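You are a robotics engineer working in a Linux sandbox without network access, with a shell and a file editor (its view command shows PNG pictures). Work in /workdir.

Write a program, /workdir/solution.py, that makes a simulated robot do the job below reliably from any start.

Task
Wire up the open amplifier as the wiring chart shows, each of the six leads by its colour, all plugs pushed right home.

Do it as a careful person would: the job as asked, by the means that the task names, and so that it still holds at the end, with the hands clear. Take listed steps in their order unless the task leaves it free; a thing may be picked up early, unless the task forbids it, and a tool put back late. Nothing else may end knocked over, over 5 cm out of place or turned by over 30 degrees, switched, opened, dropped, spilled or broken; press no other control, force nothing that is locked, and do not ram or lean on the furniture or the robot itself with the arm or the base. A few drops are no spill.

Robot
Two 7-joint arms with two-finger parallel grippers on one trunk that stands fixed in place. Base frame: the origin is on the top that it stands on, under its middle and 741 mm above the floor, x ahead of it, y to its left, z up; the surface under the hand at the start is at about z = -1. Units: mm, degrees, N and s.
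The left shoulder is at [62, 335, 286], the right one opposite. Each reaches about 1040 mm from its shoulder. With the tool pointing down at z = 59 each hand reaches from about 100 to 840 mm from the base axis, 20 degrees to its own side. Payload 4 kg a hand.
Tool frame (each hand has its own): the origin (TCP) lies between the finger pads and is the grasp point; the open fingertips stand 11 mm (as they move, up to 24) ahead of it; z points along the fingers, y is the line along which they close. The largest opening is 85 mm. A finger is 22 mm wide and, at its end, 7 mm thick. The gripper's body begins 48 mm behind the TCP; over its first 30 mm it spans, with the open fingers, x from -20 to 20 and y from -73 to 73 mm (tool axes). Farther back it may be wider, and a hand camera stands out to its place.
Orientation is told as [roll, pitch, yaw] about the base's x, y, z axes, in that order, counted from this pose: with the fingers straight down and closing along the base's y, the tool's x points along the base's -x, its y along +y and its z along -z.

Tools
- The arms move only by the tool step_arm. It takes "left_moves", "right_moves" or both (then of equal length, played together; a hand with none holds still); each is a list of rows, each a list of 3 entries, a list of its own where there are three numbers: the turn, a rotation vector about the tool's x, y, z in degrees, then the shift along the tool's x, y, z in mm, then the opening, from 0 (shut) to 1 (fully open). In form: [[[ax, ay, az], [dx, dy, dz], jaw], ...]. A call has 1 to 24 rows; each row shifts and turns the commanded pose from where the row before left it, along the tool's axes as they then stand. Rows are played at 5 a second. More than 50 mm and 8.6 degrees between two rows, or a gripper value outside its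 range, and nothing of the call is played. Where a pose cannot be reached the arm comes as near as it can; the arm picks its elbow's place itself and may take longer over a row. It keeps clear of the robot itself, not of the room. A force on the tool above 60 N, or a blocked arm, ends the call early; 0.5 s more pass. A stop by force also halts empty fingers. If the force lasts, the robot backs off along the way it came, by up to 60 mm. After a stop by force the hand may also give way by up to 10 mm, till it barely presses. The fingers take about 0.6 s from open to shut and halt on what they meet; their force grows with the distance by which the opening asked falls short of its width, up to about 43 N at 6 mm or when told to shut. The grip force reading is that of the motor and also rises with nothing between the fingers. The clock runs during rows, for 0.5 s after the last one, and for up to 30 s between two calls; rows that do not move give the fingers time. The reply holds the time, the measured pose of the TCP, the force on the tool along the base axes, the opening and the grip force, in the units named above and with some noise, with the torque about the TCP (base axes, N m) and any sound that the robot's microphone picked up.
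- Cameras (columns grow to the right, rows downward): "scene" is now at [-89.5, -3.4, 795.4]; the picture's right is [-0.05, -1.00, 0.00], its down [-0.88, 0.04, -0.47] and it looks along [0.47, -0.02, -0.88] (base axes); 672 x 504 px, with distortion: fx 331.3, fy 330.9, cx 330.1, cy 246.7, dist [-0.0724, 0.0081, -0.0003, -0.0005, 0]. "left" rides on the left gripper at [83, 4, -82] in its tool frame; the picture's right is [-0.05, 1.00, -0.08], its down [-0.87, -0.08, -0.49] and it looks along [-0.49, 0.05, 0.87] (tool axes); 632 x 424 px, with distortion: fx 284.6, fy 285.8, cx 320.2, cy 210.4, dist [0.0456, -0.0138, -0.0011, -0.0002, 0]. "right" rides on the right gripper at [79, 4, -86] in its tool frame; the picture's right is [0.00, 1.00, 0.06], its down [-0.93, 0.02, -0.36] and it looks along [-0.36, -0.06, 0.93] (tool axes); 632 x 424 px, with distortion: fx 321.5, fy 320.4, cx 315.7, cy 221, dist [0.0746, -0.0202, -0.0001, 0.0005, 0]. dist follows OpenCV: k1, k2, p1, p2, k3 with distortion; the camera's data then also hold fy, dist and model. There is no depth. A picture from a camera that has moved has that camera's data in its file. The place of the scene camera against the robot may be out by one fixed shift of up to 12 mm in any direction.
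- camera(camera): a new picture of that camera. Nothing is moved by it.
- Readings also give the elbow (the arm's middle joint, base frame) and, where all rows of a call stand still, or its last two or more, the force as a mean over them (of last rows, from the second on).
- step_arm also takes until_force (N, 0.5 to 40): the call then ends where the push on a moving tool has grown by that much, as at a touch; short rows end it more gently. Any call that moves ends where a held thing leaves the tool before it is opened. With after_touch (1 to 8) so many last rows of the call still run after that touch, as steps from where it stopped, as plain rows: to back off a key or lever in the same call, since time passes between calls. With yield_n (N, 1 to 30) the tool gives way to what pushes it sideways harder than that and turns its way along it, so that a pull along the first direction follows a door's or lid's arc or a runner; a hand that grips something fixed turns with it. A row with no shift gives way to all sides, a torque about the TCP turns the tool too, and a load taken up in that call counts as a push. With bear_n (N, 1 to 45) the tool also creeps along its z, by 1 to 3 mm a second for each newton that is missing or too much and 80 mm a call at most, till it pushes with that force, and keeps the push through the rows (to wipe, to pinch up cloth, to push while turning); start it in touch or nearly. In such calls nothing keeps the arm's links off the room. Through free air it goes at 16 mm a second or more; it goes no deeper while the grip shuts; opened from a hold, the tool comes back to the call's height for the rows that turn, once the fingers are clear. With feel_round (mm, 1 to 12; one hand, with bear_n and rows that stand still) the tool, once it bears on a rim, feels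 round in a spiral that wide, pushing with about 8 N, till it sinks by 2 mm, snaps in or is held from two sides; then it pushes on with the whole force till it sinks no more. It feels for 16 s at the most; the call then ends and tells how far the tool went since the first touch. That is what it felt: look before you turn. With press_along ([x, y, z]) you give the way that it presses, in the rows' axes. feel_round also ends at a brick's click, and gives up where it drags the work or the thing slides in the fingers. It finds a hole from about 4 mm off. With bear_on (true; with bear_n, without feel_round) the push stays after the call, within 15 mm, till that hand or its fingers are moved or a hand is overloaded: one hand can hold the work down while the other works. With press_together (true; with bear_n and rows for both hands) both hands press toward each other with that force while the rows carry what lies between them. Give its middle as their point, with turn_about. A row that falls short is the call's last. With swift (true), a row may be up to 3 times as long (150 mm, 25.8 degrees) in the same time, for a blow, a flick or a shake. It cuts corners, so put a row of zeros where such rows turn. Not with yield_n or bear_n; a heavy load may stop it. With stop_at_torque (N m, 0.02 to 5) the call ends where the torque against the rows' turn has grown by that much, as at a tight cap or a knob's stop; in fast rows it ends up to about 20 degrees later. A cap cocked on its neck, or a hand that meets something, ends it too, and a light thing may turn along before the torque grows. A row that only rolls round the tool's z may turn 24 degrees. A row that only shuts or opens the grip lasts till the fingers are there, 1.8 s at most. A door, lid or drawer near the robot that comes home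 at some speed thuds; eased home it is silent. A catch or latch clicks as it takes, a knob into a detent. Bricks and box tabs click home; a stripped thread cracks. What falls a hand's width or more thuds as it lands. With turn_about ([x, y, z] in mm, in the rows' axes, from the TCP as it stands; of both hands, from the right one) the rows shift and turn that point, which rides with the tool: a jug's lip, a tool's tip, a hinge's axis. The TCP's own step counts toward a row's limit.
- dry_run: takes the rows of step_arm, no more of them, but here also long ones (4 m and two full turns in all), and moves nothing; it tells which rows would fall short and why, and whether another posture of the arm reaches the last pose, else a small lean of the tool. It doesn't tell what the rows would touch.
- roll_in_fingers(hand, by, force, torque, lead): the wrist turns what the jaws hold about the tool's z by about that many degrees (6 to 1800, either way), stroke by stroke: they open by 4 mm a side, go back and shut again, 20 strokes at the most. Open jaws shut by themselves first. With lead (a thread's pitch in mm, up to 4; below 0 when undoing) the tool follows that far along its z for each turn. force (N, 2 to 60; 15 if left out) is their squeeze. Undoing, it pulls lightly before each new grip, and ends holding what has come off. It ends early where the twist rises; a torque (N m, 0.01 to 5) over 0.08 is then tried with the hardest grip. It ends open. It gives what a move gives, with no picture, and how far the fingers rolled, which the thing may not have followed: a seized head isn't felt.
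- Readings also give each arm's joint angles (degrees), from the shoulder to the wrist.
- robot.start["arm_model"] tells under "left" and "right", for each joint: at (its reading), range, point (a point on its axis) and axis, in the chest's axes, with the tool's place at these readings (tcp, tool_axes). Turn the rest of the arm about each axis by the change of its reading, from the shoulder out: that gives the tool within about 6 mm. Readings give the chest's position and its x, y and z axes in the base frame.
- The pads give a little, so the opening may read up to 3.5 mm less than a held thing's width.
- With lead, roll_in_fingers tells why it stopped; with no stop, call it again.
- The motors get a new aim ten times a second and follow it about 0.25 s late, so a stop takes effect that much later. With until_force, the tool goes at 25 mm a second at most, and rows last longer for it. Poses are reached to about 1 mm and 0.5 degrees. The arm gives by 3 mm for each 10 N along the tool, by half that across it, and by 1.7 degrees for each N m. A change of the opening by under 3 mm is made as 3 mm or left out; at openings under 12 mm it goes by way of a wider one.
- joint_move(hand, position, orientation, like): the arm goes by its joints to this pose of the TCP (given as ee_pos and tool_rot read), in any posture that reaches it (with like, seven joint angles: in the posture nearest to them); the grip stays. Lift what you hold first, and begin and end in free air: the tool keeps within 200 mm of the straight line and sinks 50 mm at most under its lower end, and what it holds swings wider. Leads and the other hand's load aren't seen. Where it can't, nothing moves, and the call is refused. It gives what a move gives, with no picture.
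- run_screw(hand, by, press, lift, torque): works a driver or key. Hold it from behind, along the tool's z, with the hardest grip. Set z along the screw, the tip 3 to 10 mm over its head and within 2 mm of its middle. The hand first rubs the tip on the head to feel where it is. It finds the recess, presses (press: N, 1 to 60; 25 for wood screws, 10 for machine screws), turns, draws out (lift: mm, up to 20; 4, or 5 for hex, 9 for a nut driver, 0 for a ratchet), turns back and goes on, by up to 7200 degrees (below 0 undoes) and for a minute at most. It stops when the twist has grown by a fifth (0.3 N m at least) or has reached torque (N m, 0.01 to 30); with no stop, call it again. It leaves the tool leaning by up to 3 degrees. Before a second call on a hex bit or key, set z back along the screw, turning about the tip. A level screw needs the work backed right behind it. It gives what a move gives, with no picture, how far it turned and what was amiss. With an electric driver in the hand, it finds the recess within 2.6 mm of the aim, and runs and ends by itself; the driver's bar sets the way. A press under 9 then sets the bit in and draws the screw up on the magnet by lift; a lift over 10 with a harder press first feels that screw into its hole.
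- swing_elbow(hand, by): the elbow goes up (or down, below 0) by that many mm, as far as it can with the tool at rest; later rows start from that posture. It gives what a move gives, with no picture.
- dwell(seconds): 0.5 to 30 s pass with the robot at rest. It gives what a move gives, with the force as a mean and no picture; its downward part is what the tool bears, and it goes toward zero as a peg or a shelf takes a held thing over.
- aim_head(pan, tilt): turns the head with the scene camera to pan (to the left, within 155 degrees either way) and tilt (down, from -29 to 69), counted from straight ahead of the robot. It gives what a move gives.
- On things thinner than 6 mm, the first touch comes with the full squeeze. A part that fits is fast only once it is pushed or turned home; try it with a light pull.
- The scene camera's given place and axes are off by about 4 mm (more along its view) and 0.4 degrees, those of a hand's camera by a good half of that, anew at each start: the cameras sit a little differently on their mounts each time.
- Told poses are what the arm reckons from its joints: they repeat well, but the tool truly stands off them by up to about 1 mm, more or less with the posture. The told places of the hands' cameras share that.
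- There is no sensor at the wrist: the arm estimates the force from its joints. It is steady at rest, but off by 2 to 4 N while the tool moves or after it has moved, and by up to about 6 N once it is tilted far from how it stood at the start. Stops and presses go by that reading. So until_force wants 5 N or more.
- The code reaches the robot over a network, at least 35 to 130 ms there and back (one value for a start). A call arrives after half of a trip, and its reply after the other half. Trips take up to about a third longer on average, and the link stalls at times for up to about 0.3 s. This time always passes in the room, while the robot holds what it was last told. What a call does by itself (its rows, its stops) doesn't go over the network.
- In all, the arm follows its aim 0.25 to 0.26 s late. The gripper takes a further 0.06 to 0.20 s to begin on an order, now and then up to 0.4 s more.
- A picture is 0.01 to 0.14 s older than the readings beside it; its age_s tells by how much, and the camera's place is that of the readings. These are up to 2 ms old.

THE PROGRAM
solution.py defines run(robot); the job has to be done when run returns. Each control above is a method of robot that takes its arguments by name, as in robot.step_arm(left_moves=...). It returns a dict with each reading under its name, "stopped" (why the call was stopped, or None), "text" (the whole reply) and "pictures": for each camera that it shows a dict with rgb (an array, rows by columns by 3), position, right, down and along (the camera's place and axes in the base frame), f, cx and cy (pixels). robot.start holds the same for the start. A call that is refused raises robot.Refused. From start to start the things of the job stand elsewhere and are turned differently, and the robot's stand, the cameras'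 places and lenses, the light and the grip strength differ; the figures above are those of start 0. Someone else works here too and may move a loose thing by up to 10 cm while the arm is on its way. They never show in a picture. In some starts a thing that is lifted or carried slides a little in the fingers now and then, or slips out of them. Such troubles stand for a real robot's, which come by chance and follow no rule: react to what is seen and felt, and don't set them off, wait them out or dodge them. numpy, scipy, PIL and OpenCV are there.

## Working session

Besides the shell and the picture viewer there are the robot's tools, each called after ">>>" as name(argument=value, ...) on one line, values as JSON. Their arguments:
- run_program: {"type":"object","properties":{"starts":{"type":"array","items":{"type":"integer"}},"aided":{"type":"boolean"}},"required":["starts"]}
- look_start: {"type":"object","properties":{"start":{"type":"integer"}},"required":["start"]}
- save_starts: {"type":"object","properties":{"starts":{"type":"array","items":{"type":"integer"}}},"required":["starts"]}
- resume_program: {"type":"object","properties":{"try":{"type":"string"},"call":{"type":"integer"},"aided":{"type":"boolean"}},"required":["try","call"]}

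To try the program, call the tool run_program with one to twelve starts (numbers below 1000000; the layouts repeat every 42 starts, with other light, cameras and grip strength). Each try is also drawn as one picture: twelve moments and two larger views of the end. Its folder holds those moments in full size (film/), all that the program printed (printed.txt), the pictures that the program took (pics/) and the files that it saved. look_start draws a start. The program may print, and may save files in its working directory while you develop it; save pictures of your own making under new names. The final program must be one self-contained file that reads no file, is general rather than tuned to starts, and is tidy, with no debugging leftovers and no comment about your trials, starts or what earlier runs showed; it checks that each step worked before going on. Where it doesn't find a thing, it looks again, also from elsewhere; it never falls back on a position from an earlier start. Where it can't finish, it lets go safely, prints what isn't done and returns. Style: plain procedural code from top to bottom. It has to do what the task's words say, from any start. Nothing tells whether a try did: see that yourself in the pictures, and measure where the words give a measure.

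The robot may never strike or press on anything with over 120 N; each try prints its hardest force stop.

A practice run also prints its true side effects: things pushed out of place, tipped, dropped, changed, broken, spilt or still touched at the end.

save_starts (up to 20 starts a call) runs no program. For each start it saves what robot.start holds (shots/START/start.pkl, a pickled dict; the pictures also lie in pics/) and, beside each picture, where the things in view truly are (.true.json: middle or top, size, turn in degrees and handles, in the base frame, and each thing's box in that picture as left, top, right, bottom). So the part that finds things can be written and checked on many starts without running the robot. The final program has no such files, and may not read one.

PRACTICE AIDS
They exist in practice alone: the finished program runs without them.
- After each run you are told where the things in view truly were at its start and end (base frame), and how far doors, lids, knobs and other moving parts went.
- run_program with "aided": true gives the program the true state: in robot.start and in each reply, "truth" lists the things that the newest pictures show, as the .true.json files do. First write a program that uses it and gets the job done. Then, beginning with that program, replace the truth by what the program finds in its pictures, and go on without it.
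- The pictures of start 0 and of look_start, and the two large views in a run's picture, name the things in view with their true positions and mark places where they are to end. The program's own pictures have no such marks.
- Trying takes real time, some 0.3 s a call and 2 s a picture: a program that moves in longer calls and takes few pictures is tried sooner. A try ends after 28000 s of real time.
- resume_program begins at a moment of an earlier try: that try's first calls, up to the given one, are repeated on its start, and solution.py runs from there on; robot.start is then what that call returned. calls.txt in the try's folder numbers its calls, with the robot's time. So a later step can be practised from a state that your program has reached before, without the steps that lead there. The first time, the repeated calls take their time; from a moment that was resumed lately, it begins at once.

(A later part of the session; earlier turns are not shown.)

```bash
cd /workdir; ls; wc -l src/*.py; cat src/00_head.py src/10_arm.py
```

```text
__pycache__
dev
pics
runs
shots
solution.py
src
src_v1
src_v10
src_v11
src_v12
src_v2
src_v3
src_v4
src_v5
src_v6
src_v7
src_v8
src_v9
start0
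   127 src/00_head.py
   246 src/10_arm.py
   225 src/20_move.py
   447 src/30_see.py
   417 src/40_plan.py
   681 src/50_job.py
  2143 total
"""Wire up the open amplifier as its wiring chart shows.

The hand cameras survey the amplifier, read the chart and find the leads, which are then wired in the order in which the
finished ones stand least in the way.  A plug that lies on the bench is taken with the hand leaning toward its cord, so
that a quarter turn stands it upright over its socket; where that grip is out of reach, the plug or its whole lead is
first laid down in a better place.  The pin feels for the hole, and the plug is pushed until it snaps and then pressed
right home by its back end.  It counts as home while the pictures show it in its socket with no gap under it.
Lengths are in mm, joint angles and leans in degrees, other angles in radians.
"""
from itertools import chain, product
from types import SimpleNamespace

import cv2
import numpy as np
from scipy import ndimage
from scipy.optimize import least_squares, linear_sum_assignment
from scipy.spatial.transform import Rotation

HANDS = ("right", "left")
UP = np.array([0.0, 0.0, 1.0])
TOOL_DOWN = np.diag([-1.0, 1.0, -1.0])
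FULL_GAP = 85.0
FINGERTIP = 23.5
PAD_HALF_WIDTH = 11.0
GRIP_DEPTH = 5.6

# The amplifier at its nominal size, from its middle: (toward its back, toward its left); heights are above the bench.
SOCKET_NAMES = ("PLAYER OUT", "TONE IN", "TONE OUT", "POWER IN", "POWER DC", "POWER A", "POWER B",
                "MAINS AC", "SUPPLY AC", "SUPPLY DC", "SPEAKERS A", "SPEAKERS B")
SOCKETS = np.array([(-60, 120), (-60, 56), (-60, 10), (-72, -46), (-28, -46), (-60, -88), (-60, -130),
                    (28, 85), (28, 25), (28, -25), (28, -83), (28, -127)], float)
JACK_SOCKETS = (0, 1, 2, 3)
SOCKET_HEIGHT = 44.0
CASE_HALF = np.array([105.0, 160.0])
BOARDS = (((-95, -5, 90, 150), (50, 70, 135)), ((-95, -5, -15, 80), (35, 110, 60)),
          ((-95, -5, -150, -25), (140, 35, 35)), ((5, 95, 60, 150), (80, 80, 85)),
          ((5, 95, -50, 50), (130, 95, 35)), ((5, 95, -150, -60), (40, 42, 50)))
CASE_PARTS = (((-105, 105, -160, 160), 36), ((-117, -105, -140, -50), 27), ((39, 95, 99, 137), 59),
              ((46, 88, 88, 148), 65), ((63, 79, 31, 47), 51), ((63, 79, -47, -31), 51))
# The chart draws the amplifier to scale; this is its sheet in the same measure.
CHART_SHEET = (-110, 135, -175, 175)

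# A plug at its nominal size.  Its place is the middle of the face that the pin stands on, its axis points along the pin.
PLUG_RADIUS = 6.4
PLUG_BODY = 25.0
PLUG_SLEEVE = 7.5
CORD_RADIUS = 1.5
CORD_LENGTH = 212.0
HANG_LENGTH = 240.0
# The loop of a lead that is plugged in may stand or flop this far from the line between its plugs.
LOOP_RADIUS = 84.0

# All that the program knows of the robot and the bench.
W = SimpleNamespace()


# ---------------------------------------------------------------- geometry

def unit(v):
    v = np.asarray(v, float)
    return v / np.maximum(np.linalg.norm(v, axis=-1, keepdims=True), 1e-9)


def norm(v):
    return np.linalg.norm(v, axis=-1)


def turn(axis, angle):
    """Rotation matrices about one axis by an array of angles."""
    k = np.cross(np.eye(3), axis)
    angle = np.asarray(angle, float)[..., None, None]
    return np.eye(3) + np.sin(angle) * k + (1 - np.cos(angle)) * (k @ k)


def rotvec(R):
    return Rotation.from_matrix(R).as_rotvec()


def heading(angle):
    return np.stack([np.cos(angle), np.sin(angle), np.zeros(np.shape(angle))], -1)


def yaw_between(a, b):
    return np.arctan2(np.cross(a, b)[2], a[:2] @ b[:2])


def at_height(xy, z):
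    xy = np.asarray(xy, float)[..., :2]
    return np.concatenate([xy, np.broadcast_to(z, xy.shape[:-1])[..., None]], -1)


def grid(*axes):
    return np.stack(np.meshgrid(*axes, indexing="ij"), -1).astype(float)


def in_box(xy, box, margin=0.0):
    return ((xy[..., 0] > box[0] - margin) & (xy[..., 0] < box[1] + margin)
            & (xy[..., 1] > box[2] - margin) & (xy[..., 1] < box[3] + margin))


def segment_distance(points, a, b):
    a, b = np.asarray(a, float), np.asarray(b, float)
    t = np.clip((points - a) @ (b - a) / max((b - a) @ (b - a), 1e-9), 0, 1)
    return norm(points - a - t[..., None] * (b - a))


def disc(radius):
    size = 2 * int(round(radius)) + 1
    return cv2.getStructuringElement(cv2.MORPH_ELLIPSE, (size, size))


def from_amp(xy, height):
    """Base-frame points of nominal places on the amplifier."""
    return W.scale * at_height(xy, height) @ turn(UP, W.amp_yaw).T + at_height(W.amp_middle, W.bench)


def to_amp(points):
    return (np.asarray(points)[..., :2] - W.amp_middle) @ turn(UP, W.amp_yaw)[:2, :2] / W.scale


def socket_top(socket):
    return from_amp(SOCKETS[socket], SOCKET_HEIGHT)


def off_case(points):
    """How far points lie outside the amplifier's outline."""
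    return W.scale * norm(np.maximum(np.abs(to_amp(points)) - CASE_HALF, 0))


# ---------------------------------------------------------------- the arms' kinematics

def arm_model(start, hand):
    told = start["arm_model"][hand]
    arm = SimpleNamespace(at=np.array(told["at"]), axes=unit(told["axis"]), tool=np.array(told["tool_axes"]).T,
                          points=np.vstack([told["point"], told["tcp"]]) + start["chest position"])
    arm.low, arm.high = np.array(told["range"]).T + [[7, 7, 7, 16, 7, 6, 7], [-7, -7, -7, -4, -7, -6, -7]]
    arm.signs = np.array([np.sign(arm.axes[i] @ (arm.points[i + 1] - arm.points[i])) for i in (0, 2, 4, 6)])
    upright, _, arm.upright_tool = forward(arm, np.zeros(7))
    arm.shoulder = np.array([upright[0, 0], upright[0, 1], upright[1, 2]])
    arm.lengths = np.diff(upright[1::2, 2])
    return arm


def forward(arm, q):
    """Points on the seven joints and the TCP, the joints' axes and the tool's axes, for an array of postures."""
    q = np.asarray(q, float)
    R = np.broadcast_to(np.eye(3), q.shape[:-1] + (3, 3))
    points, axes = [np.broadcast_to(arm.points[0], q.shape[:-1] + (3,))], []
    for i in range(7):
        axes.append(R @ arm.axes[i])
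        R = R @ turn(arm.axes[i], np.radians(q[..., i] - arm.at[i]))
        points.append(points[-1] + R @ (arm.points[i + 1] - arm.points[i]))
    return np.stack(points, -2), np.stack(axes, -2), R @ arm.tool


def inverse(arm, p, R, swing):
    """Postures for an array of poses, with the elbow swung by that angle from its highest place."""
    upper, fore, hand = arm.lengths
    wrist = p - hand * R[..., 2] - arm.shoulder
    reach = np.clip(norm(wrist), 120, upper + fore - 0.1)[..., None]
    out = unit(wrist)
    high = unit(UP - out * out[..., 2:])
    side = high * np.cos(swing) + np.cross(out, high) * np.sin(swing)
    along = (upper ** 2 + reach ** 2 - fore ** 2) / (2 * reach)
    elbow = along * out + np.sqrt(upper ** 2 - along ** 2) * side
    frame, q = np.eye(3), []
    for link in (elbow / upper, (reach * out - elbow) / fore, R[..., 2]):
        local = np.einsum("...ji,...j->...i", frame, link)
        q += [np.arctan2(local[..., 1], local[..., 0]), np.arccos(np.clip(local[..., 2], -1, 1))]
        frame = frame @ turn(UP, q[-2]) @ turn([0.0, 1.0, 0.0], q[-1])
    rest = np.swapaxes(frame, -1, -2) @ R @ arm.upright_tool.T
    q = np.degrees(np.stack(q + [np.arctan2(rest[..., 1, 0], rest[..., 0, 0])], -1))
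    q[..., ::2] *= arm.signs
    return q


def other(hand):
    return HANDS[1 - HANDS.index(hand)]


def joints(hand):
    return np.array(W.reading[hand + "_joint angles"])


def measured_pose(hand):
    R = Rotation.from_euler("xyz", W.reading[hand + "_tool_rot"], degrees=True).as_matrix() @ TOOL_DOWN
    return np.array(W.reading[hand + "_ee_pos"]), R


def rest_posture(hand):
    """Folded up beside the work."""
    return np.array([-12, -8, 0, 76, 0, 106, 120] if hand == "right" else [-35, -8, 0, 76, 0, 106, -120], float)


# ---------------------------------------------------------------- clearances

CELL = 2.0
MAP_CORNER = np.array([-300.0, -800.0])
MAP_XY = grid(np.arange(560), np.arange(950)) * CELL + MAP_CORNER
MAST = (((0, 0, 0), (0, 0, 50), 50), ((-80, 0, 100), (45, 0, 100), 36), ((0, 0, 100), (-140, 0, 800), 30),
        ((-130, 0, 800), (-110, 0, 820), 80))
ROBOT_PARTS = (((-135, 79, -27, 27), 115), ((-150, 15, -27, 27), 800), ((-10, 118, 262, 398), 25),
               ((-10, 118, -398, -262), 25))


def cells(points):
    index = np.rint((np.asarray(points)[..., :2] - MAP_CORNER) / CELL).astype(int)
    return np.clip(index[..., 0], 0, MAP_XY.shape[0] - 1), np.clip(index[..., 1], 0, MAP_XY.shape[1] - 1)


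def update_heights():
    """Maps of how high things stand above the bench: as they are, and widened for the hand and for the arm."""
    height = np.where(W.clutter, 40, 0).astype(np.float32)
    for foot, top in (((0, 0), 115), (W.arm["left"].shoulder[:2], 340), (W.arm["right"].shoulder[:2], 340)):
        height[norm(MAP_XY - foot) < 55] = top
    for box, top in ROBOT_PARTS:
        height = np.maximum(height, top * in_box(MAP_XY, box), dtype=np.float32)
    local = to_amp(MAP_XY)
    near = in_box(local, CASE_PARTS[0][0], 60)
    local, tops, loops = local[near], height[near], np.zeros(near.sum())
    for box, top in CASE_PARTS:
        tops[in_box(local, box)] = top * W.scale
    for socket, place in enumerate(SOCKETS):
        tops[np.abs(local - place).max(-1) < 9.5] = SOCKET_HEIGHT * W.scale
        if socket in W.seated:
            tops[norm(local - place) < 7] = (SOCKET_HEIGHT + PLUG_BODY) * W.scale
            tops[norm(local - place) < 4] = (SOCKET_HEIGHT + PLUG_BODY + PLUG_SLEEVE + 2) * W.scale
    for colour in set(W.seated.values()):
        ends = [SOCKETS[socket] for socket in W.seated if W.seated[socket] == colour]
        away = segment_distance(local, ends[0], ends[-1]) / LOOP_RADIUS
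        dome = SOCKET_HEIGHT + PLUG_BODY + PLUG_SLEEVE + LOOP_RADIUS * np.sqrt(np.maximum(1 - away ** 2, 0))
        loops = np.maximum(loops, W.scale * dome * (away < 0.2 + 0.3 * len(ends)))
    height[near] = tops
    behind, beside = np.moveaxis((MAP_XY - W.chart.foot) @ turn(UP, W.chart.yaw)[:2, :2], -1, 0)
    half_width = CHART_SHEET[3] * W.chart.scale + 4
    stands = (behind > -4) & ((np.abs(beside) < half_width) | (beside < -half_width - 200))
    height[stands] = np.minimum(10 + (behind[stands] + 4) / np.tan(W.chart.lean), 275)
    height[behind > 190] = 2000
    W.heights = [cv2.dilate(height, disc(reach / CELL)) for reach in (2, 8, 46)]
    W.loops = np.zeros_like(height)
    W.loops[near] = loops


def box_points(x, y, z, spacing):
    """Points on the faces of a box that is given by its three ranges."""
    axes = [np.linspace(a, b, max(2, int(np.ceil(abs(b - a) / spacing)) + 1)) for a, b in (x, y, z)]
    inner = np.zeros([len(a) for a in axes], bool)
    inner[1:-1, 1:-1, 1:-1] = True
    return grid(*axes)[~inner]


def hand_points(hand, gap):
    """Points on the two fingertips and on the rest of the hand, in the tool's frame."""
    half = gap / 2
    tip = np.vstack([box_points((-11, 11), (half, half + 7), (18, FINGERTIP), 6),
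                     box_points((-11, 11), (half, half + 12), (-11, 14), 8)])
    links = np.vstack([box_points((-16, 16), (half + 3, half + 24), (-34, -16), 16),
                       box_points((-19, 19), (7, 54 + half / 2), (-78, -50), 16)])
    x, y, z = W.camera_mount[hand]
    ring = grid(np.radians(np.arange(0, 360, 24)), (-98, -116, -134, -152, -175, -200)).reshape(-1, 2)
    body = [links, links * [1, -1, 1], 39 * heading(ring[:, 0]) + ring[:, 1:] * UP,
            box_points((-56, -40), (-16, 16), (-120, -77), 16), box_points((56, 72), (-46, 46), (-165, -128), 16),
            box_points((x - 10, x + 14), (y - 20, y + 20), (z - 22, z + 5), 14)]
    return np.vstack([tip, tip * [1, -1, 1]]), np.vstack(body)


def hand_clearance(hand, p, R, gap):
    """For an array of poses: the free height under the fingertips (the bare bench aside), under the rest of the hand,
    and over the loops of the leads that are plugged in."""
    tips, body = (p[:, None] + points @ np.swapaxes(R, 1, 2) - W.bench * UP for points in hand_points(hand, gap))
    under = W.heights[0][cells(tips)]
    whole = np.concatenate([tips[:, ::8], body], 1)
    return ((tips[..., 2] - np.where(under > 0, under, -100)).min(1), (body[..., 2] - W.heights[1][cells(body)]).min(1),
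            (whole[..., 2] - W.loops[cells(whole)]).min(1))


def depth_in_loops(hand, p, R):
    """For an array of poses: how deep the hand is, on the mean, among the loops that it could catch on."""
    body = p[:, None] + hand_points(hand, 2 * PLUG_RADIUS)[1] @ np.swapaxes(R, 1, 2) - W.bench * UP
    return np.maximum(W.loops[cells(body)] - body[..., 2], 0).mean(1)


def arm_balls(points):
    """Middles and radii of balls along the arm, from the upper arm to the fingers."""
    links = ((1, 3, 0.5, 50), (1, 3, 0.75, 50), (1, 3, 1.0, 55), (3, 5, 0.25, 48), (3, 5, 0.5, 45), (3, 5, 0.75, 45),
             (5, 7, 0.0, 52), (5, 7, 0.2, 44), (5, 7, 0.38, 42), (5, 7, 0.55, 58), (5, 7, 0.78, 56), (5, 7, 1.0, 24))
    balls = np.stack([points[..., a, :] * (1 - t) + points[..., b, :] * t for a, b, t, _ in links], -2)
    return balls, np.array([link[3] for link in links])


def robot_gaps(hand, points, other_posture):
    """How far each ball of the arm is from the mast, from the other arm and from the arm's own base."""
    balls, radii = arm_balls(points)
    far = forward(W.arm[other(hand)], other_posture)[0]
    rods = MAST + ((far[0] * [1, 1, 0], far[1], 70), (far[1], far[3], 70), (far[3], far[5], 50), (far[5], far[7], 75))
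    gaps = np.min([segment_distance(balls, a, b) - radius for a, b, radius in rods], 0)
    shoulder = W.arm[hand].shoulder
    gaps[..., 5:] = np.minimum(gaps[..., 5:], segment_distance(balls[..., 5:, :], shoulder * [1, 1, 0], shoulder) - 55)
    return gaps - radii


def arm_clearance(hand, q, other_posture):
    """The least distance of the arm from the robot and from the room, for an array of postures."""
    points = forward(W.arm[hand], q)[0]
    balls, radii = arm_balls(points)
    above = (balls[..., 2] - W.bench - W.heights[2][cells(balls)] - 0.6 * radii)[..., :9]
    beside = balls[..., 1] - min(W.arm["right"].shoulder[1] - 110, W.amp_middle[1] - 650)
    return np.min([gaps.min(-1) for gaps in (robot_gaps(hand, points, other_posture), above, beside)], 0)


def postures(hand, p, R):
    """The best posture for each pose and its cost, which is infinite where there is no clear one."""
    arm = W.arm[hand]
    best, least = np.zeros((len(p), 7)), np.full(len(p), np.inf)
    for swing in (0.0, 0.35, -0.35, 0.7, -0.7):
        todo = np.flatnonzero(least > 2 * abs(swing) + 0.3)
        q = inverse(arm, p[todo], R[todo], swing)
        room = np.minimum(q - arm.low, arm.high - q).min(-1)
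        todo, q, room = todo[room > 0], q[room > 0], room[room > 0]
        clear = arm_clearance(hand, q, rest_posture(other(hand)))
        cost = (2 * abs(swing) + 2 * np.maximum(1 - room / 12, 0) + 2 * np.maximum(1 - clear / 40, 0)
                + 2 * np.maximum(1 - q[:, 5] / 20, 0) + np.maximum(q[:, 0] - 80, 0) / 8 + np.where(clear > 8, 0, np.inf))
        better = cost < least[todo]
        best[todo[better]], least[todo[better]] = q[better], cost[better]
    return best, least


def stand_off(p, R):
    """Where the hand comes from, and goes back to, when it works at a pose."""
    return p - 40 * R[..., 2] + 30 * UP


def rate_poses(hand, p, R, gap, short=0.0):
    """Postures and costs of poses at the work: the arm reaches them from their stand-offs, and the hand is clear.
    The fingertips may come to rest on something so many millimetres short of the pose."""
    q, cost = postures(hand, p, R)
    for ok in np.array_split(np.flatnonzero(np.isfinite(cost)), 1 + len(p) // 2000):
        tips, body, _ = hand_clearance(hand, p[ok], R[ok], gap)
        cost[ok] += np.where((tips > -short) & (body > 3), 3 * (tips < 0) + 2 * np.maximum(1 - body / 18, 0), np.inf)
        ok = ok[np.isfinite(cost[ok])]
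        back = stand_off(p[ok], R[ok])
        back_q, back_cost = postures(hand, back, R[ok])
        clear = (np.abs(back_q - q[ok]).max(-1) < 100) & (np.minimum(*hand_clearance(hand, back, R[ok], gap)[:2]) > 0)
        cost[ok] += np.where(clear, 0.3 * back_cost + 1.3 * np.sqrt(depth_in_loops(hand, p[ok], R[ok])), np.inf)
    return q, cost


def grip_pose(point, axis, side, lean, flip=1.0):
    """Tool poses that pinch a rod at a point with the corners of the pads.

    The hand stands on the given side of the rod and leans back from square by the given angle, away from where the
    axis points.  With flip = 1 its camera is on the side that the axis points to.
    """
    lean = np.radians(np.asarray(lean, float))[..., None]
    z = np.sin(lean) * axis - np.cos(lean) * side
    across = np.cos(lean) * axis + np.sin(lean) * side
    x = np.asarray(flip)[..., None] * across
    slant = np.maximum(np.abs(lean), 1e-3)
    chord_middle = (np.minimum(GRIP_DEPTH / np.tan(slant), 2 * PAD_HALF_WIDTH) - GRIP_DEPTH * np.tan(slant)) / 2
    way = np.where(lean < 0, -1, 1)
    corner = point - way * chord_middle * axis - GRIP_DEPTH * side
    return corner + way * PAD_HALF_WIDTH * across - FINGERTIP * z, np.stack([x, np.cross(z, x), z], -1)


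def tip_height(p, R):
    return p[..., 2] + FINGERTIP * R[..., 2, 2] - PAD_HALF_WIDTH * np.abs(R[..., 2, 0]) - W.bench


def pick_pose(point, axis, lean, flip=1.0):
    """Tool poses that pinch a lead from above, as deeply as the bench allows."""
    side = unit(UP - axis * axis[..., 2:])
    p, R = grip_pose(point, axis, side, lean, flip)
    return p + np.maximum(0.8 - tip_height(p, R), 0)[..., None] * side / side[..., 2:], R
```

```bash
cd /workdir; cat src/50_job.py
```

```text
# ---------------------------------------------------------------- handling the plugs

# Where the pin is tried, from the expected middle of the hole: (toward the hand, along the line of the fingers).
PROBES = ((0, 0), (2.6, 0), (-2.6, 0), (1.3, 2.3), (-1.3, -2.3), (1.3, -2.3), (-1.3, 2.3),
          (5.2, 0), (-5.2, 0), (0, 4.6), (0, -4.6))
# The hardest push with a pinched plug, which would slide between the pads, and on a plug's back end.
GRIP_PUSH, SHOULDER_PUSH = 21.0, 32.0
# A plug with a cord caught under it seldom snaps up to the first of these pushes, and never up to the second.
WARY_PUSH, GENTLE_PUSH = 26.0, 19.0
# A plug that has yet to snap is held at least this far out by its socket's detent, unless it rests on something soft.
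DETENT_HEIGHT = 1.6
# A plug that leans in its hole jams, so a push on its back end is tried from these offsets toward the hand.
WIGGLES = (0.0, 3.5, -3.0)
WIDEST_GAP = 1.3
PAD_CORNER = np.array([PAD_HALF_WIDTH, 0.0, FINGERTIP])
# A plug that stands in a socket can be taken this much deeper than one on the bench.
DEEPER = 4.0


def holds(hand, back=GRIP_BACK):
    gap = W.reading[hand + "_finger_gap"]
    return W.gap[hand] == 0 and (0.7 < gap < 9 if back == CORD_BACK else abs(gap - opening(play=0)) < 1.7)


def let_go(hand):
    set_gap(hand, max(opening(), W.reading[hand + "_finger_gap"] + 6 * (W.gap[hand] == 0)))
    withdraw(hand)


def forget_lead(colour, last_seen):
    """Takes a lead that has been carried off out of the maps, and notes where to look for it."""
    W.ground[W.ground == ground_code(colour)] = BARE
    W.plugs = [plug for plug in W.plugs if plug.colour != colour]
    W.last_seen[colour], W.vain_steps[colour] = last_seen, []


def close_on(hand, p, R):
    """Comes down to a pose at the bench and shuts the fingers, unless they meet something on the way."""
    on_the_bench = tip_height(p, R) < 1.8
    if come_down(hand, p, R, (28, 15)):
        follow(hand, [(p - 5 * UP * on_the_bench, R)], 4.0, until_force=6)
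        short = measured_pose(hand)[0][2] - p[2]
        if short < 2.5:
            shift(hand, UP * (0.8 if on_the_bench else -short))
            set_gap(hand, 0.0)


def take_up(pick):
    """Closes the fingers on a plug that lies on the bench.  Gives the place of its face in the tool's frame, or None."""
    hand, askew = pick.hand, turn(UP, pick.skew)
    W.tried_grips.append((hand, grip_point(pick.plug, pick.back), pick.lean))
    p, R = pick_pose(grip_point(pick.plug, pick.back), askew @ pick.plug.axis, pick.lean, pick.flip)
    set_gap(hand, opening())
    plug = go_to(hand, stand_off(p, R), R) and refine_plug([take(hand)], pick.plug, 6)
    if not plug:
        W.plugs = [plug for plug in W.plugs if plug is not pick.plug]
        W.last_seen[pick.plug.colour] = middle_of(pick.plug)
        return None
    if pick.gap != W.gap[hand]:
        set_gap(hand, pick.gap)
    point = grip_point(plug, pick.back)
    close_on(hand, *pick_pose(point, askew @ plug.axis, pick.lean, pick.flip))
    if holds(hand, pick.back):
        p, R = measured_pose(hand)
        return (point + askew @ (plug.face - point) - p) @ R * [1, 0, 1]
    let_go(hand)
    return None


def put_down(hand, p, R):
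    follow(hand, [(p - 3 * UP, R)], 4.0, until_force=6)
    let_go(hand)


def plan_laying(hand, face, lifts, targets):
    """Poses that take a held plug up by the first lift, and over to the first target, that the arm can make; or None.
    A lift is a run of rises with their shares of the turn."""
    p, R = measured_pose(hand)
    for lift, (end_p, end_R, end_q) in ((lift, target) for lift in lifts for target in targets):
        here, there = p + R @ face, end_p + end_R @ face
        stations = [(here + rise * W.scale * UP, share) for rise, share in ((0, 0), (25, 0)) + lift]
        stations += [(at_height(there, here[2] + min(lift[-1][0], 90)), 1), (there + 10 * UP, 1)]
        poses = plan_carry(hand, face, stations, end_q, end_R)
        if poses:
            return poses
    return None


def lay_down(hand, colour, poses):
    """Carries a plug along poses and sets it on the bench under the last; if it snags, back where it came from."""
    p, R = measured_pose(hand)
    passed = feel_along(hand, poses)
    if passed == len(poses):
        p, R = poses[-1][0] - 10 * UP, poses[-1][1]
    else:
        follow(hand, poses[passed::-1], 25.0)
    W.ground[W.ground == ground_code(colour)] = BARE
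    W.last_seen[colour] = p
    put_down(hand, p, R)


def move_plug(move):
    """Lays a plug in a better place.  A twisted lead is first lifted until it hangs, so that the twist falls out."""
    face = take_up(move)
    if face is not None:
        lifts = [((HANG_LENGTH, 0.5), (0.85 * HANG_LENGTH, 0.8))] * mate_within(move.plug, 60)
        lifts += [((90, 0.1),), ((50, 0.1),)]
        poses = plan_laying(move.hand, face, lifts, move.onward)
        if poses:
            lay_down(move.hand, move.plug.colour, poses)
        else:
            let_go(move.hand)


def drag_lead(colour, drag):
    """Takes hold of a lead and draws it along a path."""
    hand, p, R = drag.hand, drag.p, drag.R
    W.tried_grips.append((hand, drag.point, 0.0))
    set_gap(hand, drag.gap)
    if go_to(hand, stand_off(p, R), R):
        close_on(hand, p, R)
        if holds(hand) or holds(hand, CORD_BACK):
            feel_along(hand, [(p + step, R) for step in drag.path])
            forget_lead(colour, measured_pose(hand)[0] - 70 * unit(drag.path[-1]))
        let_go(hand)


def route_to_socket(here, option, lead_in):
    """The stations of a plug's face from where it is to a point over its socket.

    The first plug of a lead goes so high that the other one hangs clear, covering the distance lead_in as it rises.
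    It keeps that plug outside the case, sets it down at the landing and tows it in from there.
    """
    top = socket_top(option.socket)
    if option.landing is None:
        return ((here, 0), (here + 20 * UP, 0), (at_height(0.85 * here + 0.15 * top, top[2] + 65), 0.25),
                (at_height(0.5 * here + 0.5 * top, top[2] + 85), 0.85), (top + 10 * option.side + 62 * UP, 1))
    hang, way = top + option.landing, unit(option.landing)
    corners = []
    if off_case(np.linspace(here, hang, 30)[4:-4]).min() == 0 and off_case(here) > 0:
        corners = [from_amp((-CASE_HALF[0] - 45, np.clip(to_amp(end)[1], -CASE_HALF[1] - 30, CASE_HALF[1] + 30)), 0)
                   for end in (here, hang)]
    plan = at_height([here] + corners + [hang], 0.0)
    plan[0] += lead_in * unit(at_height(W.amp_middle, 0.0) - plan[0])
    under = cells(np.linspace(plan[:-1], plan[1:], 30))
    plan[:, 2] = W.bench + HANG_LENGTH * W.scale + np.clip(np.maximum(W.heights[2][under], W.loops[under]).max(), 30, 130)
    gone = np.r_[0, np.cumsum(norm(np.diff(plan, axis=0)))]
    return ([(here, 0), (here + 40 * UP, 0)] + list(zip(plan, 0.3 + 0.5 * gone / gone[-1]))
            + [(at_height(hang, W.bench + 0.85 * HANG_LENGTH * W.scale), 0.93), (hang - 30 * way + TOW_HEIGHT * UP, 1),
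               (top + 15 * way + TOW_HEIGHT * UP, 1)])


def plan_delivery(hand, face, options):
    """The first of some deliveries that the arm can make from where it holds a plug, with its poses; or None."""
    p, R = measured_pose(hand)
    for option in options[:6] + options[6:40:3]:
        for lead_in in (0, 70):
            stations = route_to_socket(p + R @ face, option, lead_in)
            option.poses = plan_carry(hand, face, stations, option.q, option.R, option.swerve)
            if option.poses:
                return option
    return None


def sight_socket(sightings, socket):
    """The top of a socket as the hand's camera has seen it from close by."""
    def misses(x):
        return np.concatenate([x / (2.0, 2.0, 1.3)] + [
            (hole_misses(view, holes, x) / [[0.35 if hole[0] == socket else 1.2] for hole in holes]).ravel()
            for view, holes in sightings if holes])

    return socket_top(socket) + least_squares(misses, np.zeros(3), loss="soft_l1", f_scale=2.0).x


def level(hand):
    return measured_pose(hand)[0][2]


def touch_down(hand, most):
    """Goes down until the hand bears lightly on something, by so many millimetres at the most.  Gives its level."""
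    shift(hand, -most * UP, 1.5, until_force=6)
    shift(hand, -2 * UP)
    return level(hand)


def bear_on(hand, spot, force):
    """One small step toward a downward force.  The hand keeps over a spot, unless that takes a great sideways force.
    Gives the force reached."""
    load = force_on(hand) - W.idle_force
    strain = max(norm(load[:2]) - 6 - load[2] / 4, 0) * unit(load[:2])
    sideways = 0.7 * (spot - measured_pose(hand)[0])[:2] + 0.4 * strain
    moved = shift(hand, at_height(sideways, -np.clip((force - load[2]) / 2.2, -12, 0.9 + force / 25)))
    return force_on(hand)[2] - W.idle_force[2] if moved else force


def bear_down(hand, spot, most, lowest):
    """Pushes down until a force or a level is reached, or a snap has come."""
    for _ in range(24):
        if "snap" in W.sounds or level(hand) < lowest or bear_on(hand, spot, most + 3) > most:
            break


def ease_off(hand, spot, force=0.0):
    for _ in range(5):
        if bear_on(hand, spot, force) < force + 4 and norm((spot - measured_pose(hand)[0])[:2]) < 1.2:
            break


def press(hand, most, lowest, offsets=(0.0,)):
    """Pushes on a plug whose pin is in its hole, from one offset after another, until it snaps.  Tells whether it has."""
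    start = measured_pose(hand)[0]
    for offset in offsets:
        if np.any(offset) and "snap" not in W.sounds and level(hand) > lowest:
            ease_off(hand, start + offset, 12)
        bear_down(hand, start + offset, most, lowest)
    return heard("snap")


def meets_detent(hand, spot, lowest):
    """Whether a pin that has sunk is held up or snaps above a level, as one that has gone over the socket's edge isn't."""
    bear_down(hand, spot, 6, lowest)
    return "snap" in W.sounds or level(hand) > lowest


def feel_for_hole(hand, face, option):
    """Sets the pin of the held plug into a socket's hole, where it sinks lower than on the flat beside it.
    Gives the socket's top and the place that the hand will have when the plug is home; or None."""
    socket, R = option.socket, option.R
    pin = W.scale * (13 if socket in JACK_SOCKETS else 9) * UP
    sightings = []
    for aside, rise in ((0, 22), (5, 12)):
        view = take(hand)
        sightings.append((view, find_holes(view, 7)))
        top = sight_socket(sightings, socket)
        touch = top + pin - R @ face
        if not come_down(hand, touch + aside * R[:, 1], R, (rise,)):
            return None
    if not any(holes for _, holes in sightings):
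        return None
    heard("snap")
    flat = touch_down(hand, 16)
    for along, across in PROBES if -7 < flat - touch[2] < 10 else ():
        aside = along * option.side + across * R[:, 1]
        spot = at_height(touch + aside, flat)
        in_place = shift(hand, (flat + 9 - level(hand)) * UP) and come_down(hand, spot, R, (4, 2.5))
        W.idle_force = force_on(hand)
        if not (in_place and come_down(hand, spot, R, (-3.5,)) and holds(hand)):
            return None
        for sunk, force in ((0.7, 12), (1.6, 18)):
            if level(hand) < flat - sunk:
                bear_down(hand, spot, force, flat - 2.8)
        if level(hand) < flat - 2.8 and (norm(aside) < 4 or meets_detent(hand, spot, flat - pin[2] + 1)):
            return top + aside / 2, spot - pin
        flat = max(flat, level(hand) - 0.3)
    return None


def press_shoulder(hand, top, option, snapped, most):
    """Pushes a plug that stands in its socket right home by its back end, with the pads' corners on both sides of the
    cord.  That gives more force than the grip does.  Tells whether it has snapped by now."""
    home = top + PLUG_BODY * W.scale * UP - option.R @ PAD_CORNER + (min(option.lean, 55) - 46) / 10 * option.side
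    set_gap(hand, opening())
    if feel_along(hand, [(home + 17 * UP, option.R)]) and come_down(hand, home, option.R, (13, 10)):
        W.idle_force = force_on(hand)
        set_gap(hand, 5.5)
        if touch_down(hand, 14) > home[2] - 3:
            snapped = snapped or press(hand, most, home[2] - 3.5, np.outer(WIGGLES, option.side))
        if snapped:
            bear_down(hand, measured_pose(hand)[0], SHOULDER_PUSH - 2, home[2] - 7)
        ease_off(hand, measured_pose(hand)[0])
    return snapped


def take_standing(hand, top, grip):
    """Closes the open fingers on a plug that stands in a socket."""
    p, R = seated_pose(top - DEEPER * grip.side, grip.side, grip.lean)
    if follow(hand, [(p - 12 * R[:, 2] + 4 * UP, R)], 16.0) and follow(hand, [(p, R)], until_force=9):
        set_gap(hand, 0.0)
    return holds(hand)


def pull_out(hand, socket, snapped):
    """Draws a plug up out of its socket, gently and then with a tug, and tells whether it has come out in the fingers.
    Until one that has snapped in pops or the hole shows, the amplifier hangs on it and has to be set down again."""
    (p, R), pops = measured_pose(hand), W.sounds.count("pop")
    for rise, stride in ((24, 3.0), (30, 15.0), (36, 36.0)):
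        for _ in range(3):
            if level(hand) < p[2] + 18:
                follow(hand, [(p + rise * UP, R)], stride)
        if not snapped or W.sounds.count("pop") > pops or not holds(hand) or find_holes(take(hand), 4, [socket]):
            return holds(hand)
        follow(hand, [(p + 2 * UP, R)], 3.0)
    return False


def gap_shows(hand, colour, top):
    """Whether a gap shows under a plug from each of three heights, as a cord that passes in front of it would not."""
    p, R = measured_pose(hand)
    for next_rise in (12, 24, 0):
        if gap_under_plug(take(hand), colour, top) < WIDEST_GAP:
            return False
        feel_along(hand, [(p + next_rise * UP, R)])
    return True


def push_home(hand, colour, face, option):
    """Pushes a plug into its socket until it has snapped and no gap shows under it, or else takes it out again."""
    found = feel_for_hole(hand, face, option)
    if found is None:
        return False
    top, home = found
    snapped = press(hand, GRIP_PUSH, home[2])
    at_detent = level(hand) > home[2] + DETENT_HEIGHT
    ease_off(hand, measured_pose(hand)[0])
    astray = measured_pose(hand)[0] - home
    snapped |= heard("snap")
    if not snapped and (astray[2] < -3 or norm(astray[:2]) > 4):
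        return False
    doubts, pops = W.doubted.count(option.socket), W.sounds.count("pop")
    most = WARY_PUSH if option.landing is None and doubts < 2 else SHOULDER_PUSH
    snapped = press_shoulder(hand, top, option, snapped, most if at_detent or doubts > 3 else GENTLE_PUSH)
    set_gap(hand, opening())
    stays = snapped and W.sounds.count("pop") == pops
    if stays and (doubts > 3 or not gap_shows(hand, colour, top)):
        return True
    W.doubted.append(option.socket)
    W.vain_steps[colour] += ["pinch"] * bool(snapped or not at_detent)
< truncated lines 330-336 >
...ed_pose(hand)
    here = p + R @ face
    ways, heights = grid(WAYS, (16, 30, 50, 80)).reshape(-1, 2).T
    spots = at_height(mate + 80 * heading(ways), W.bench + heights)
    q, cost = rate_poses(hand, spots - R @ face, np.tile(R, (len(spots), 1, 1)), opening())
    cost += (heights / 8 + ground_cost(colour, spots[:, None] + 25 * heading(WAYS))
             + np.maximum(80 - off_case(spots), 0) / 8 + np.maximum(ROOMY_FROM - spots[:, 0], 0) / 25
             + 8 * np.maximum(heading(ways) @ R[:, 2], 0))
    for i in (i for i in np.argsort(cost)[:12] if np.isfinite(cost[i])):
        poses = plan_carry(hand, face, ((here, 0), (at_height(spots[i], here[2]), 1), (spots[i], 1)), q[i], R)
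        if poses:
            feel_along(hand, poses)
            return


def deliver(hand, colour, face, option):
    """Takes a held plug to a socket, pushes it home and lets go.  Failing that, lays it on the bench."""
    p, R = measured_pose(hand)
    first = option.landing is not None
    mate = socket_top(option.socket) + (170 * unit(option.landing) if first else 0)
    passed = feel_along(hand, option.poses)
    arrived = passed == len(option.poses)
    if arrived and holds(hand) and push_home(hand, colour, face, option):
        W.seated[option.socket] = colour
        W.tried_landings += [(option.socket, option.landing)] * first
        update_heights()
        forget_lead(colour, mate)
        return let_go(hand)
    W.tried_sides.append((hand, option.socket, option.side))
    if not holds(hand):
        forget_lead(colour, mate)
    else:
        way_back = [(measured_pose(hand)[0] + 24 * UP, option.R)] * arrived + option.poses[:max(passed - 1, 1)][::-1]
        if arrived and first:
            feel_along(hand, way_back[:6])
            stand_aside(hand, colour, face, mate)
            forget_lead(colour, mate)
        elif feel_along(hand, way_back) == len(way_back):
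            return put_down(hand, p, R)
    let_go(hand)


def plug_in(pick):
    face = take_up(pick)
    if face is not None:
        option = plan_delivery(pick.hand, face, pick.onward)
        if option:
            deliver(pick.hand, pick.plug.colour, face, option)
        else:
            let_go(pick.hand)


def come_up_to(grip):
    """Brings the open hand near to a plug that stands in a socket.  Gives the socket's top as seen from there, or None."""
    W.tried_sides.append((grip.hand, grip.socket, grip.side))
    p, R = seated_pose(socket_top(grip.socket), grip.side, grip.lean)
    set_gap(grip.hand, opening())
    if not go_to(grip.hand, stand_off(p, R), R):
        return None
    view = take(grip.hand)
    return sight_socket([(view, find_holes(view, 7))], grip.socket)


def unplug(colour, pull):
    """Pulls out the one seated plug of a lead and delivers it anew, which lays its mate out afresh."""
    hand, socket, top = pull.hand, pull.socket, come_up_to(pull)
    if top is None:
        return
    pops = W.sounds.count("pop")
    del W.seated[socket]
    update_heights()
    if take_standing(hand, top, pull):
        p, R = measured_pose(hand)
        face = (top - p) @ R * [1, 0, 1]
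        option = plan_delivery(hand, face, pull.onward)
        if option and pull_out(hand, socket, True):
            return deliver(hand, colour, face, option)
    if W.sounds.count("pop") == pops:
        W.seated[socket] = colour
        update_heights()
    let_go(hand)


def press_stray_plug(colour, socket):
    """Pushes home a plug that has been left standing loosely in its socket."""
    grip = best_grip(socket)
    top = grip and come_up_to(grip)
    if top is not None:
        heard("snap")
        if press_shoulder(grip.hand, top, grip, False, SHOULDER_PUSH):
            W.seated[socket] = colour
            update_heights()
            forget_lead(colour, W.last_seen.get(colour, top))
        let_go(grip.hand)


# ---------------------------------------------------------------- keeping track

# Places on the bench, in the amplifier's measure, from which the leads are looked for.
LOOKOUTS = (((60, -290), "right"), ((-130, -270), "right"), ((-210, -70), "right"),
            ((-210, 70), "left"), ((-130, 270), "left"), ((70, 290), "left"))


def working_hand():
    return max(HANDS, key=lambda hand: np.abs(joints(hand) - rest_posture(hand)).max())


def look_down(hand, point, distance):
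    return go_and_look(hand, point, distance) or go_and_look(other(hand), point, distance)


def search_amp():
    """Looks round for the amplifier with the head, the arms out of the way."""
    for hand in HANDS:
        rest(hand)
    for pan in (0, 25, -25):
        order(W.robot.aim_head, pan=pan, tilt=60)
        if spot_amp(take("scene")):
            return True
    return False


def sockets_seen(view):
    """How many sockets a picture shows where they are expected, empty or with their plugs."""
    return len(find_holes(view, 6)) + sum(plug_shows(view, socket) for socket in W.seated)


def follow_amp(view):
    """Finds the amplifier's place anew if a picture from above shows that it has moved.  Gives the latest picture."""
    places = [(W.amp_middle, W.amp_yaw)]
    if sockets_seen(view) < 6 and (spot_amp(view) or search_amp()):
        places.append((W.amp_middle, W.amp_yaw))
        update_heights()
        view = look_down(view.camera, from_amp((-20, 0), 70), 300) or view
    fits = []
    for place, searches in [(place, (16, 5)) for place in places] + [(places[0], ())]:
        W.amp_middle, W.amp_yaw = place
        for search in searches:
            holes = find_holes(view, search)
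            if holes and np.median(norm(hole_misses(view, holes, 0))) > 2:
                fit_amp([(view, holes)], False)
        fits.append((sockets_seen(view), W.amp_middle, W.amp_yaw))
    _, W.amp_middle, W.amp_yaw = max(fits, key=lambda fit: fit[0])
    update_heights()
    return view


def views_around(socket):
    """Pictures of a socket from one side after another, each taken when it is asked for."""
    return filter(None, (go_and_look(working_hand(), socket_top(socket) + 42 * UP, 250, 0.45 * way - UP)
                         for way in heading(np.radians([0, 90, -90, 180]))))


def plug_is_gone(socket):
    """Whether a socket, looked at from several sides, never shows its plug."""
    blanks = 0
    for view in views_around(socket):
        if plug_shows(view, socket):
            return False
        blanks += sockets_seen(view) > 5
    return blanks > 1


def plug_is_left(socket):
    """Whether a socket that should be empty shows a plug, and never its hole."""
    if find_holes(W.top_view, 4, [socket]):
        return False
    shown = 0
    for view in views_around(socket):
        if find_holes(view, 4, [socket]):
            return False
        shown += plug_shows(view, socket)
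    return shown > 1


def inspect_amp():
    """Strikes off the plugs that are no longer in their sockets, looking closely after a pop and at the end."""
    view = look_down(working_hand(), from_amp((-20, 0), 70), 300)
    if view:
        view = W.top_view = follow_amp(view)
        closely = heard("pop") or len(W.seated) == len(SOCKETS)
        for socket in list(W.seated):
            # From straight above, glare can make an empty socket look like a white plug.
            doubtful = closely and (W.seated[socket] == "white" or not plug_shows(view, socket))
            if find_holes(view, 4, [socket]) or doubtful and plug_is_gone(socket):
                forget_lead(W.seated.pop(socket), socket_top(socket))
        update_heights()


def take_stock(colour):
    """Inspects the amplifier after work on a lead, and finishes off a plug that has stayed behind in a socket."""
    inspect_amp()
    for socket in 2 * W.wiring[colour]:
        if socket not in W.seated and any(where == socket for _, where, _ in W.tried_sides) and plug_is_left(socket):
            press_stray_plug(colour, socket)
            inspect_amp()


def cord_over(socket, colour):
    """Points of a lead's loop that lies or hangs over an empty socket, where a plug would pinch it; or None.
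    They are those that have its colour from above and from all sides."""
    places = grid(range(-7, 8), range(-7, 8))
    face = from_amp(SOCKETS[socket] + places[norm(places) < 7.5], SOCKET_HEIGHT)
    space, cord = face + np.arange(1, 28, 2)[:, None, None] * UP, True
    for view in chain([W.top_view], views_around(socket)):
        cord &= likeness(view, *sample(view, space), colour, 1.0) > (0.5 if view is W.top_view else 0.3)
        if cord.sum() < 12:
            return None
    return space[cord]


def clear_sockets(colour):
    """Turns over the loops of finished leads that are in the way at the sockets of this one."""
    for socket, lead in 2 * list(product(open_sockets(colour), W.wiring)):
        if lead != "white" and not open_sockets(lead) and W.turned_over.count((socket, lead)) < 3:
            cord = cord_over(socket, lead)
            drag = cord is not None and best_turn_over(lead, cord)
            if drag:
                W.turned_over.append((socket, lead))
                drag_lead(lead, drag)
                inspect_amp()


def next_step(colour):
    """Takes a fresh look at a lead's loose plugs, from one place after another, until they are all measured or there is
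    a good way to go on.  Gives the best thing to do, or None."""
    guess = best_pick(colour, deliveries(colour)) if loose_plugs(colour) and colour not in W.last_seen else None
    spots = [middle_of(plug) for plug in sorted(loose_plugs(colour), key=lambda plug: not guess or plug is not guess.plug)]
    if len(spots) == 2 and norm(spots[0] - spots[1]) < 130:
        spots = [np.mean(spots, 0)]
    if colour in W.last_seen:
        spots.insert(0, W.last_seen.pop(colour))
    close = [(guess.hand if guess else working_hand(), on_bench(spot), far) for far in (230, 350) for spot in spots]
    wide = [(who, from_amp(place, PLUG_RADIUS), 340) for place, who in LOOKOUTS]
    wide.sort(key=lambda look: norm(look[1] - (spots + [socket_top(W.wiring[colour][0])])[0]))
    step = None
    for look in close + wide[:3 if anchor_of(colour) is not None else None]:
        views = [look_down(*look)]
        if not views[0]:
            continue
        survey(views[0])
        update_heights()
        fresh = [plug for plug in loose_plugs(colour) if plug.view is views[0]]
        measured = list(filter(None, [measure_plug(views[0].camera, plug, views) for plug in fresh]))
        W.plugs = [plug for plug in W.plugs if all(plug is not old for old in fresh)] + measured
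        if measured:
            second_try = step is not None
            step, effort = best_step(colour)
            if effort < 13 or len(measured) == len(open_sockets(colour)) or second_try:
                return step
    return best_step(colour)[0]


def wire_lead(colour):
    """Works on one lead until it is done, or for as long as there is something to try."""
    clear_sockets(colour)
    for _ in range(14):
        step = next_step(colour) if open_sockets(colour) else None
        if step is None:
            return
        W.vain_steps[colour].append(step.kind)
        if step.kind == "move":
            move_plug(step)
        elif step.kind == "drag":
            drag_lead(colour, step)
        elif step.kind == "pick":
            plug_in(step)
        else:
            unplug(colour, step)
        if step.kind in ("pick", "pull"):
            take_stock(colour)
            clear_sockets(colour)


# ---------------------------------------------------------------- the job

def set_up(robot):
    vars(W).clear()
    W.robot, W.reading, W.sounds, W.random = robot, robot.start, "", np.random.default_rng(0)
    W.arm = {hand: arm_model(robot.start, hand) for hand in HANDS}
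    W.gap = dict.fromkeys(HANDS, FULL_GAP)
    W.camera_fix = {camera: np.zeros(6) for camera in HANDS + ("scene",)}
    W.white = dict.fromkeys(HANDS, np.array([1.05, 1.03, 0.92]))
    W.camera_mount = {hand: (robot.start["pictures"][hand]["position"] - measured_pose(hand)[0]) @ measured_pose(hand)[1]
                      for hand in HANDS}
    W.scale, W.bench, W.wiring, W.seated = 1.0, -3.0, None, {}
    W.plugs, W.last_seen = [], {}
    W.tried_grips, W.tried_sides, W.tried_landings, W.doubted, W.turned_over = [], [], [], [], []
    W.vain_steps = {colour: [] for colour in TINTS}
    W.heights, W.loops = [np.full(MAP_XY.shape[:2], 200.0)] * 3, np.zeros(MAP_XY.shape[:2])
    W.clutter = np.zeros(MAP_XY.shape[:2], bool)
    W.ground = np.full(MAP_XY.shape[:2], UNSEEN, np.int8)


def study_bench():
    """Measures the amplifier with both hands' cameras, reads the chart and maps the leads."""
    if not (spot_amp(as_view("scene", W.robot.start["pictures"]["scene"])) or search_amp()):
        return False
    W.chart = SimpleNamespace(foot=W.amp_middle + [125, 0], yaw=0.0, scale=1.5, lean=np.radians(30))
    update_heights()
    sightings, views = [], []
    for hand in HANDS:
        way = 1 if hand == "left" else -1
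        colours = []
        for across, distance, yaw in ((0, 300, 0), (-60 * way, 240, way * np.pi / 2), (60 * way, 240, -way * np.pi / 2)):
            view = go_and_look(hand, from_amp((-20, across), SOCKET_HEIGHT + 5), distance, (0, -across / 120, -1), yaw)
            for search in (20, 5):
                holes = find_holes(view, search) if view else []
                if len(holes) > 3:
                    fit_amp(sightings + [(view, holes)], True)
            if len(holes) > 3:
                sightings.append((view, holes))
                W.top_view = view
                colours += [hole[2] / hole[2].mean() for hole in holes]
                W.white[hand] = np.median(colours, 0)
        update_heights()
        for sideways in (0, 0.4, -0.4):
            if W.wiring is None:
                view = go_and_look(hand, at_height(W.amp_middle + [110, 0], W.bench + 150), 290, (1, sideways, -0.8), 0)
                score, chart = spot_chart(view) if view else (0, None)
                if score > 0.6:
                    W.chart, W.wiring = chart, read_chart(view, chart)
                    update_heights()
        views += [go_and_look(hand, from_amp(place, 30), 320) for place, who in LOOKOUTS if who == hand]
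    for view in filter(None, views):
        survey(view)
    update_heights()
    return len(sightings) > 1 and W.wiring is not None


def run(robot):
    set_up(robot)
    if not study_bench():
        print("Not done: the amplifier or its wiring chart could not be made out; no lead is plugged in.")
        return
    for colour in 3 * wiring_order():
        try:
            wire_lead(colour)
        except robot.Refused as refusal:
            print(f"A move was refused while wiring the {colour} lead: {refusal}")
            let_go(working_hand())
    for hand in HANDS:
        rest(hand)
    for colour in W.wiring:
        for socket in open_sockets(colour):
            print(f"Not done: the {colour} lead is not plugged into {SOCKET_NAMES[socket]}.")
```

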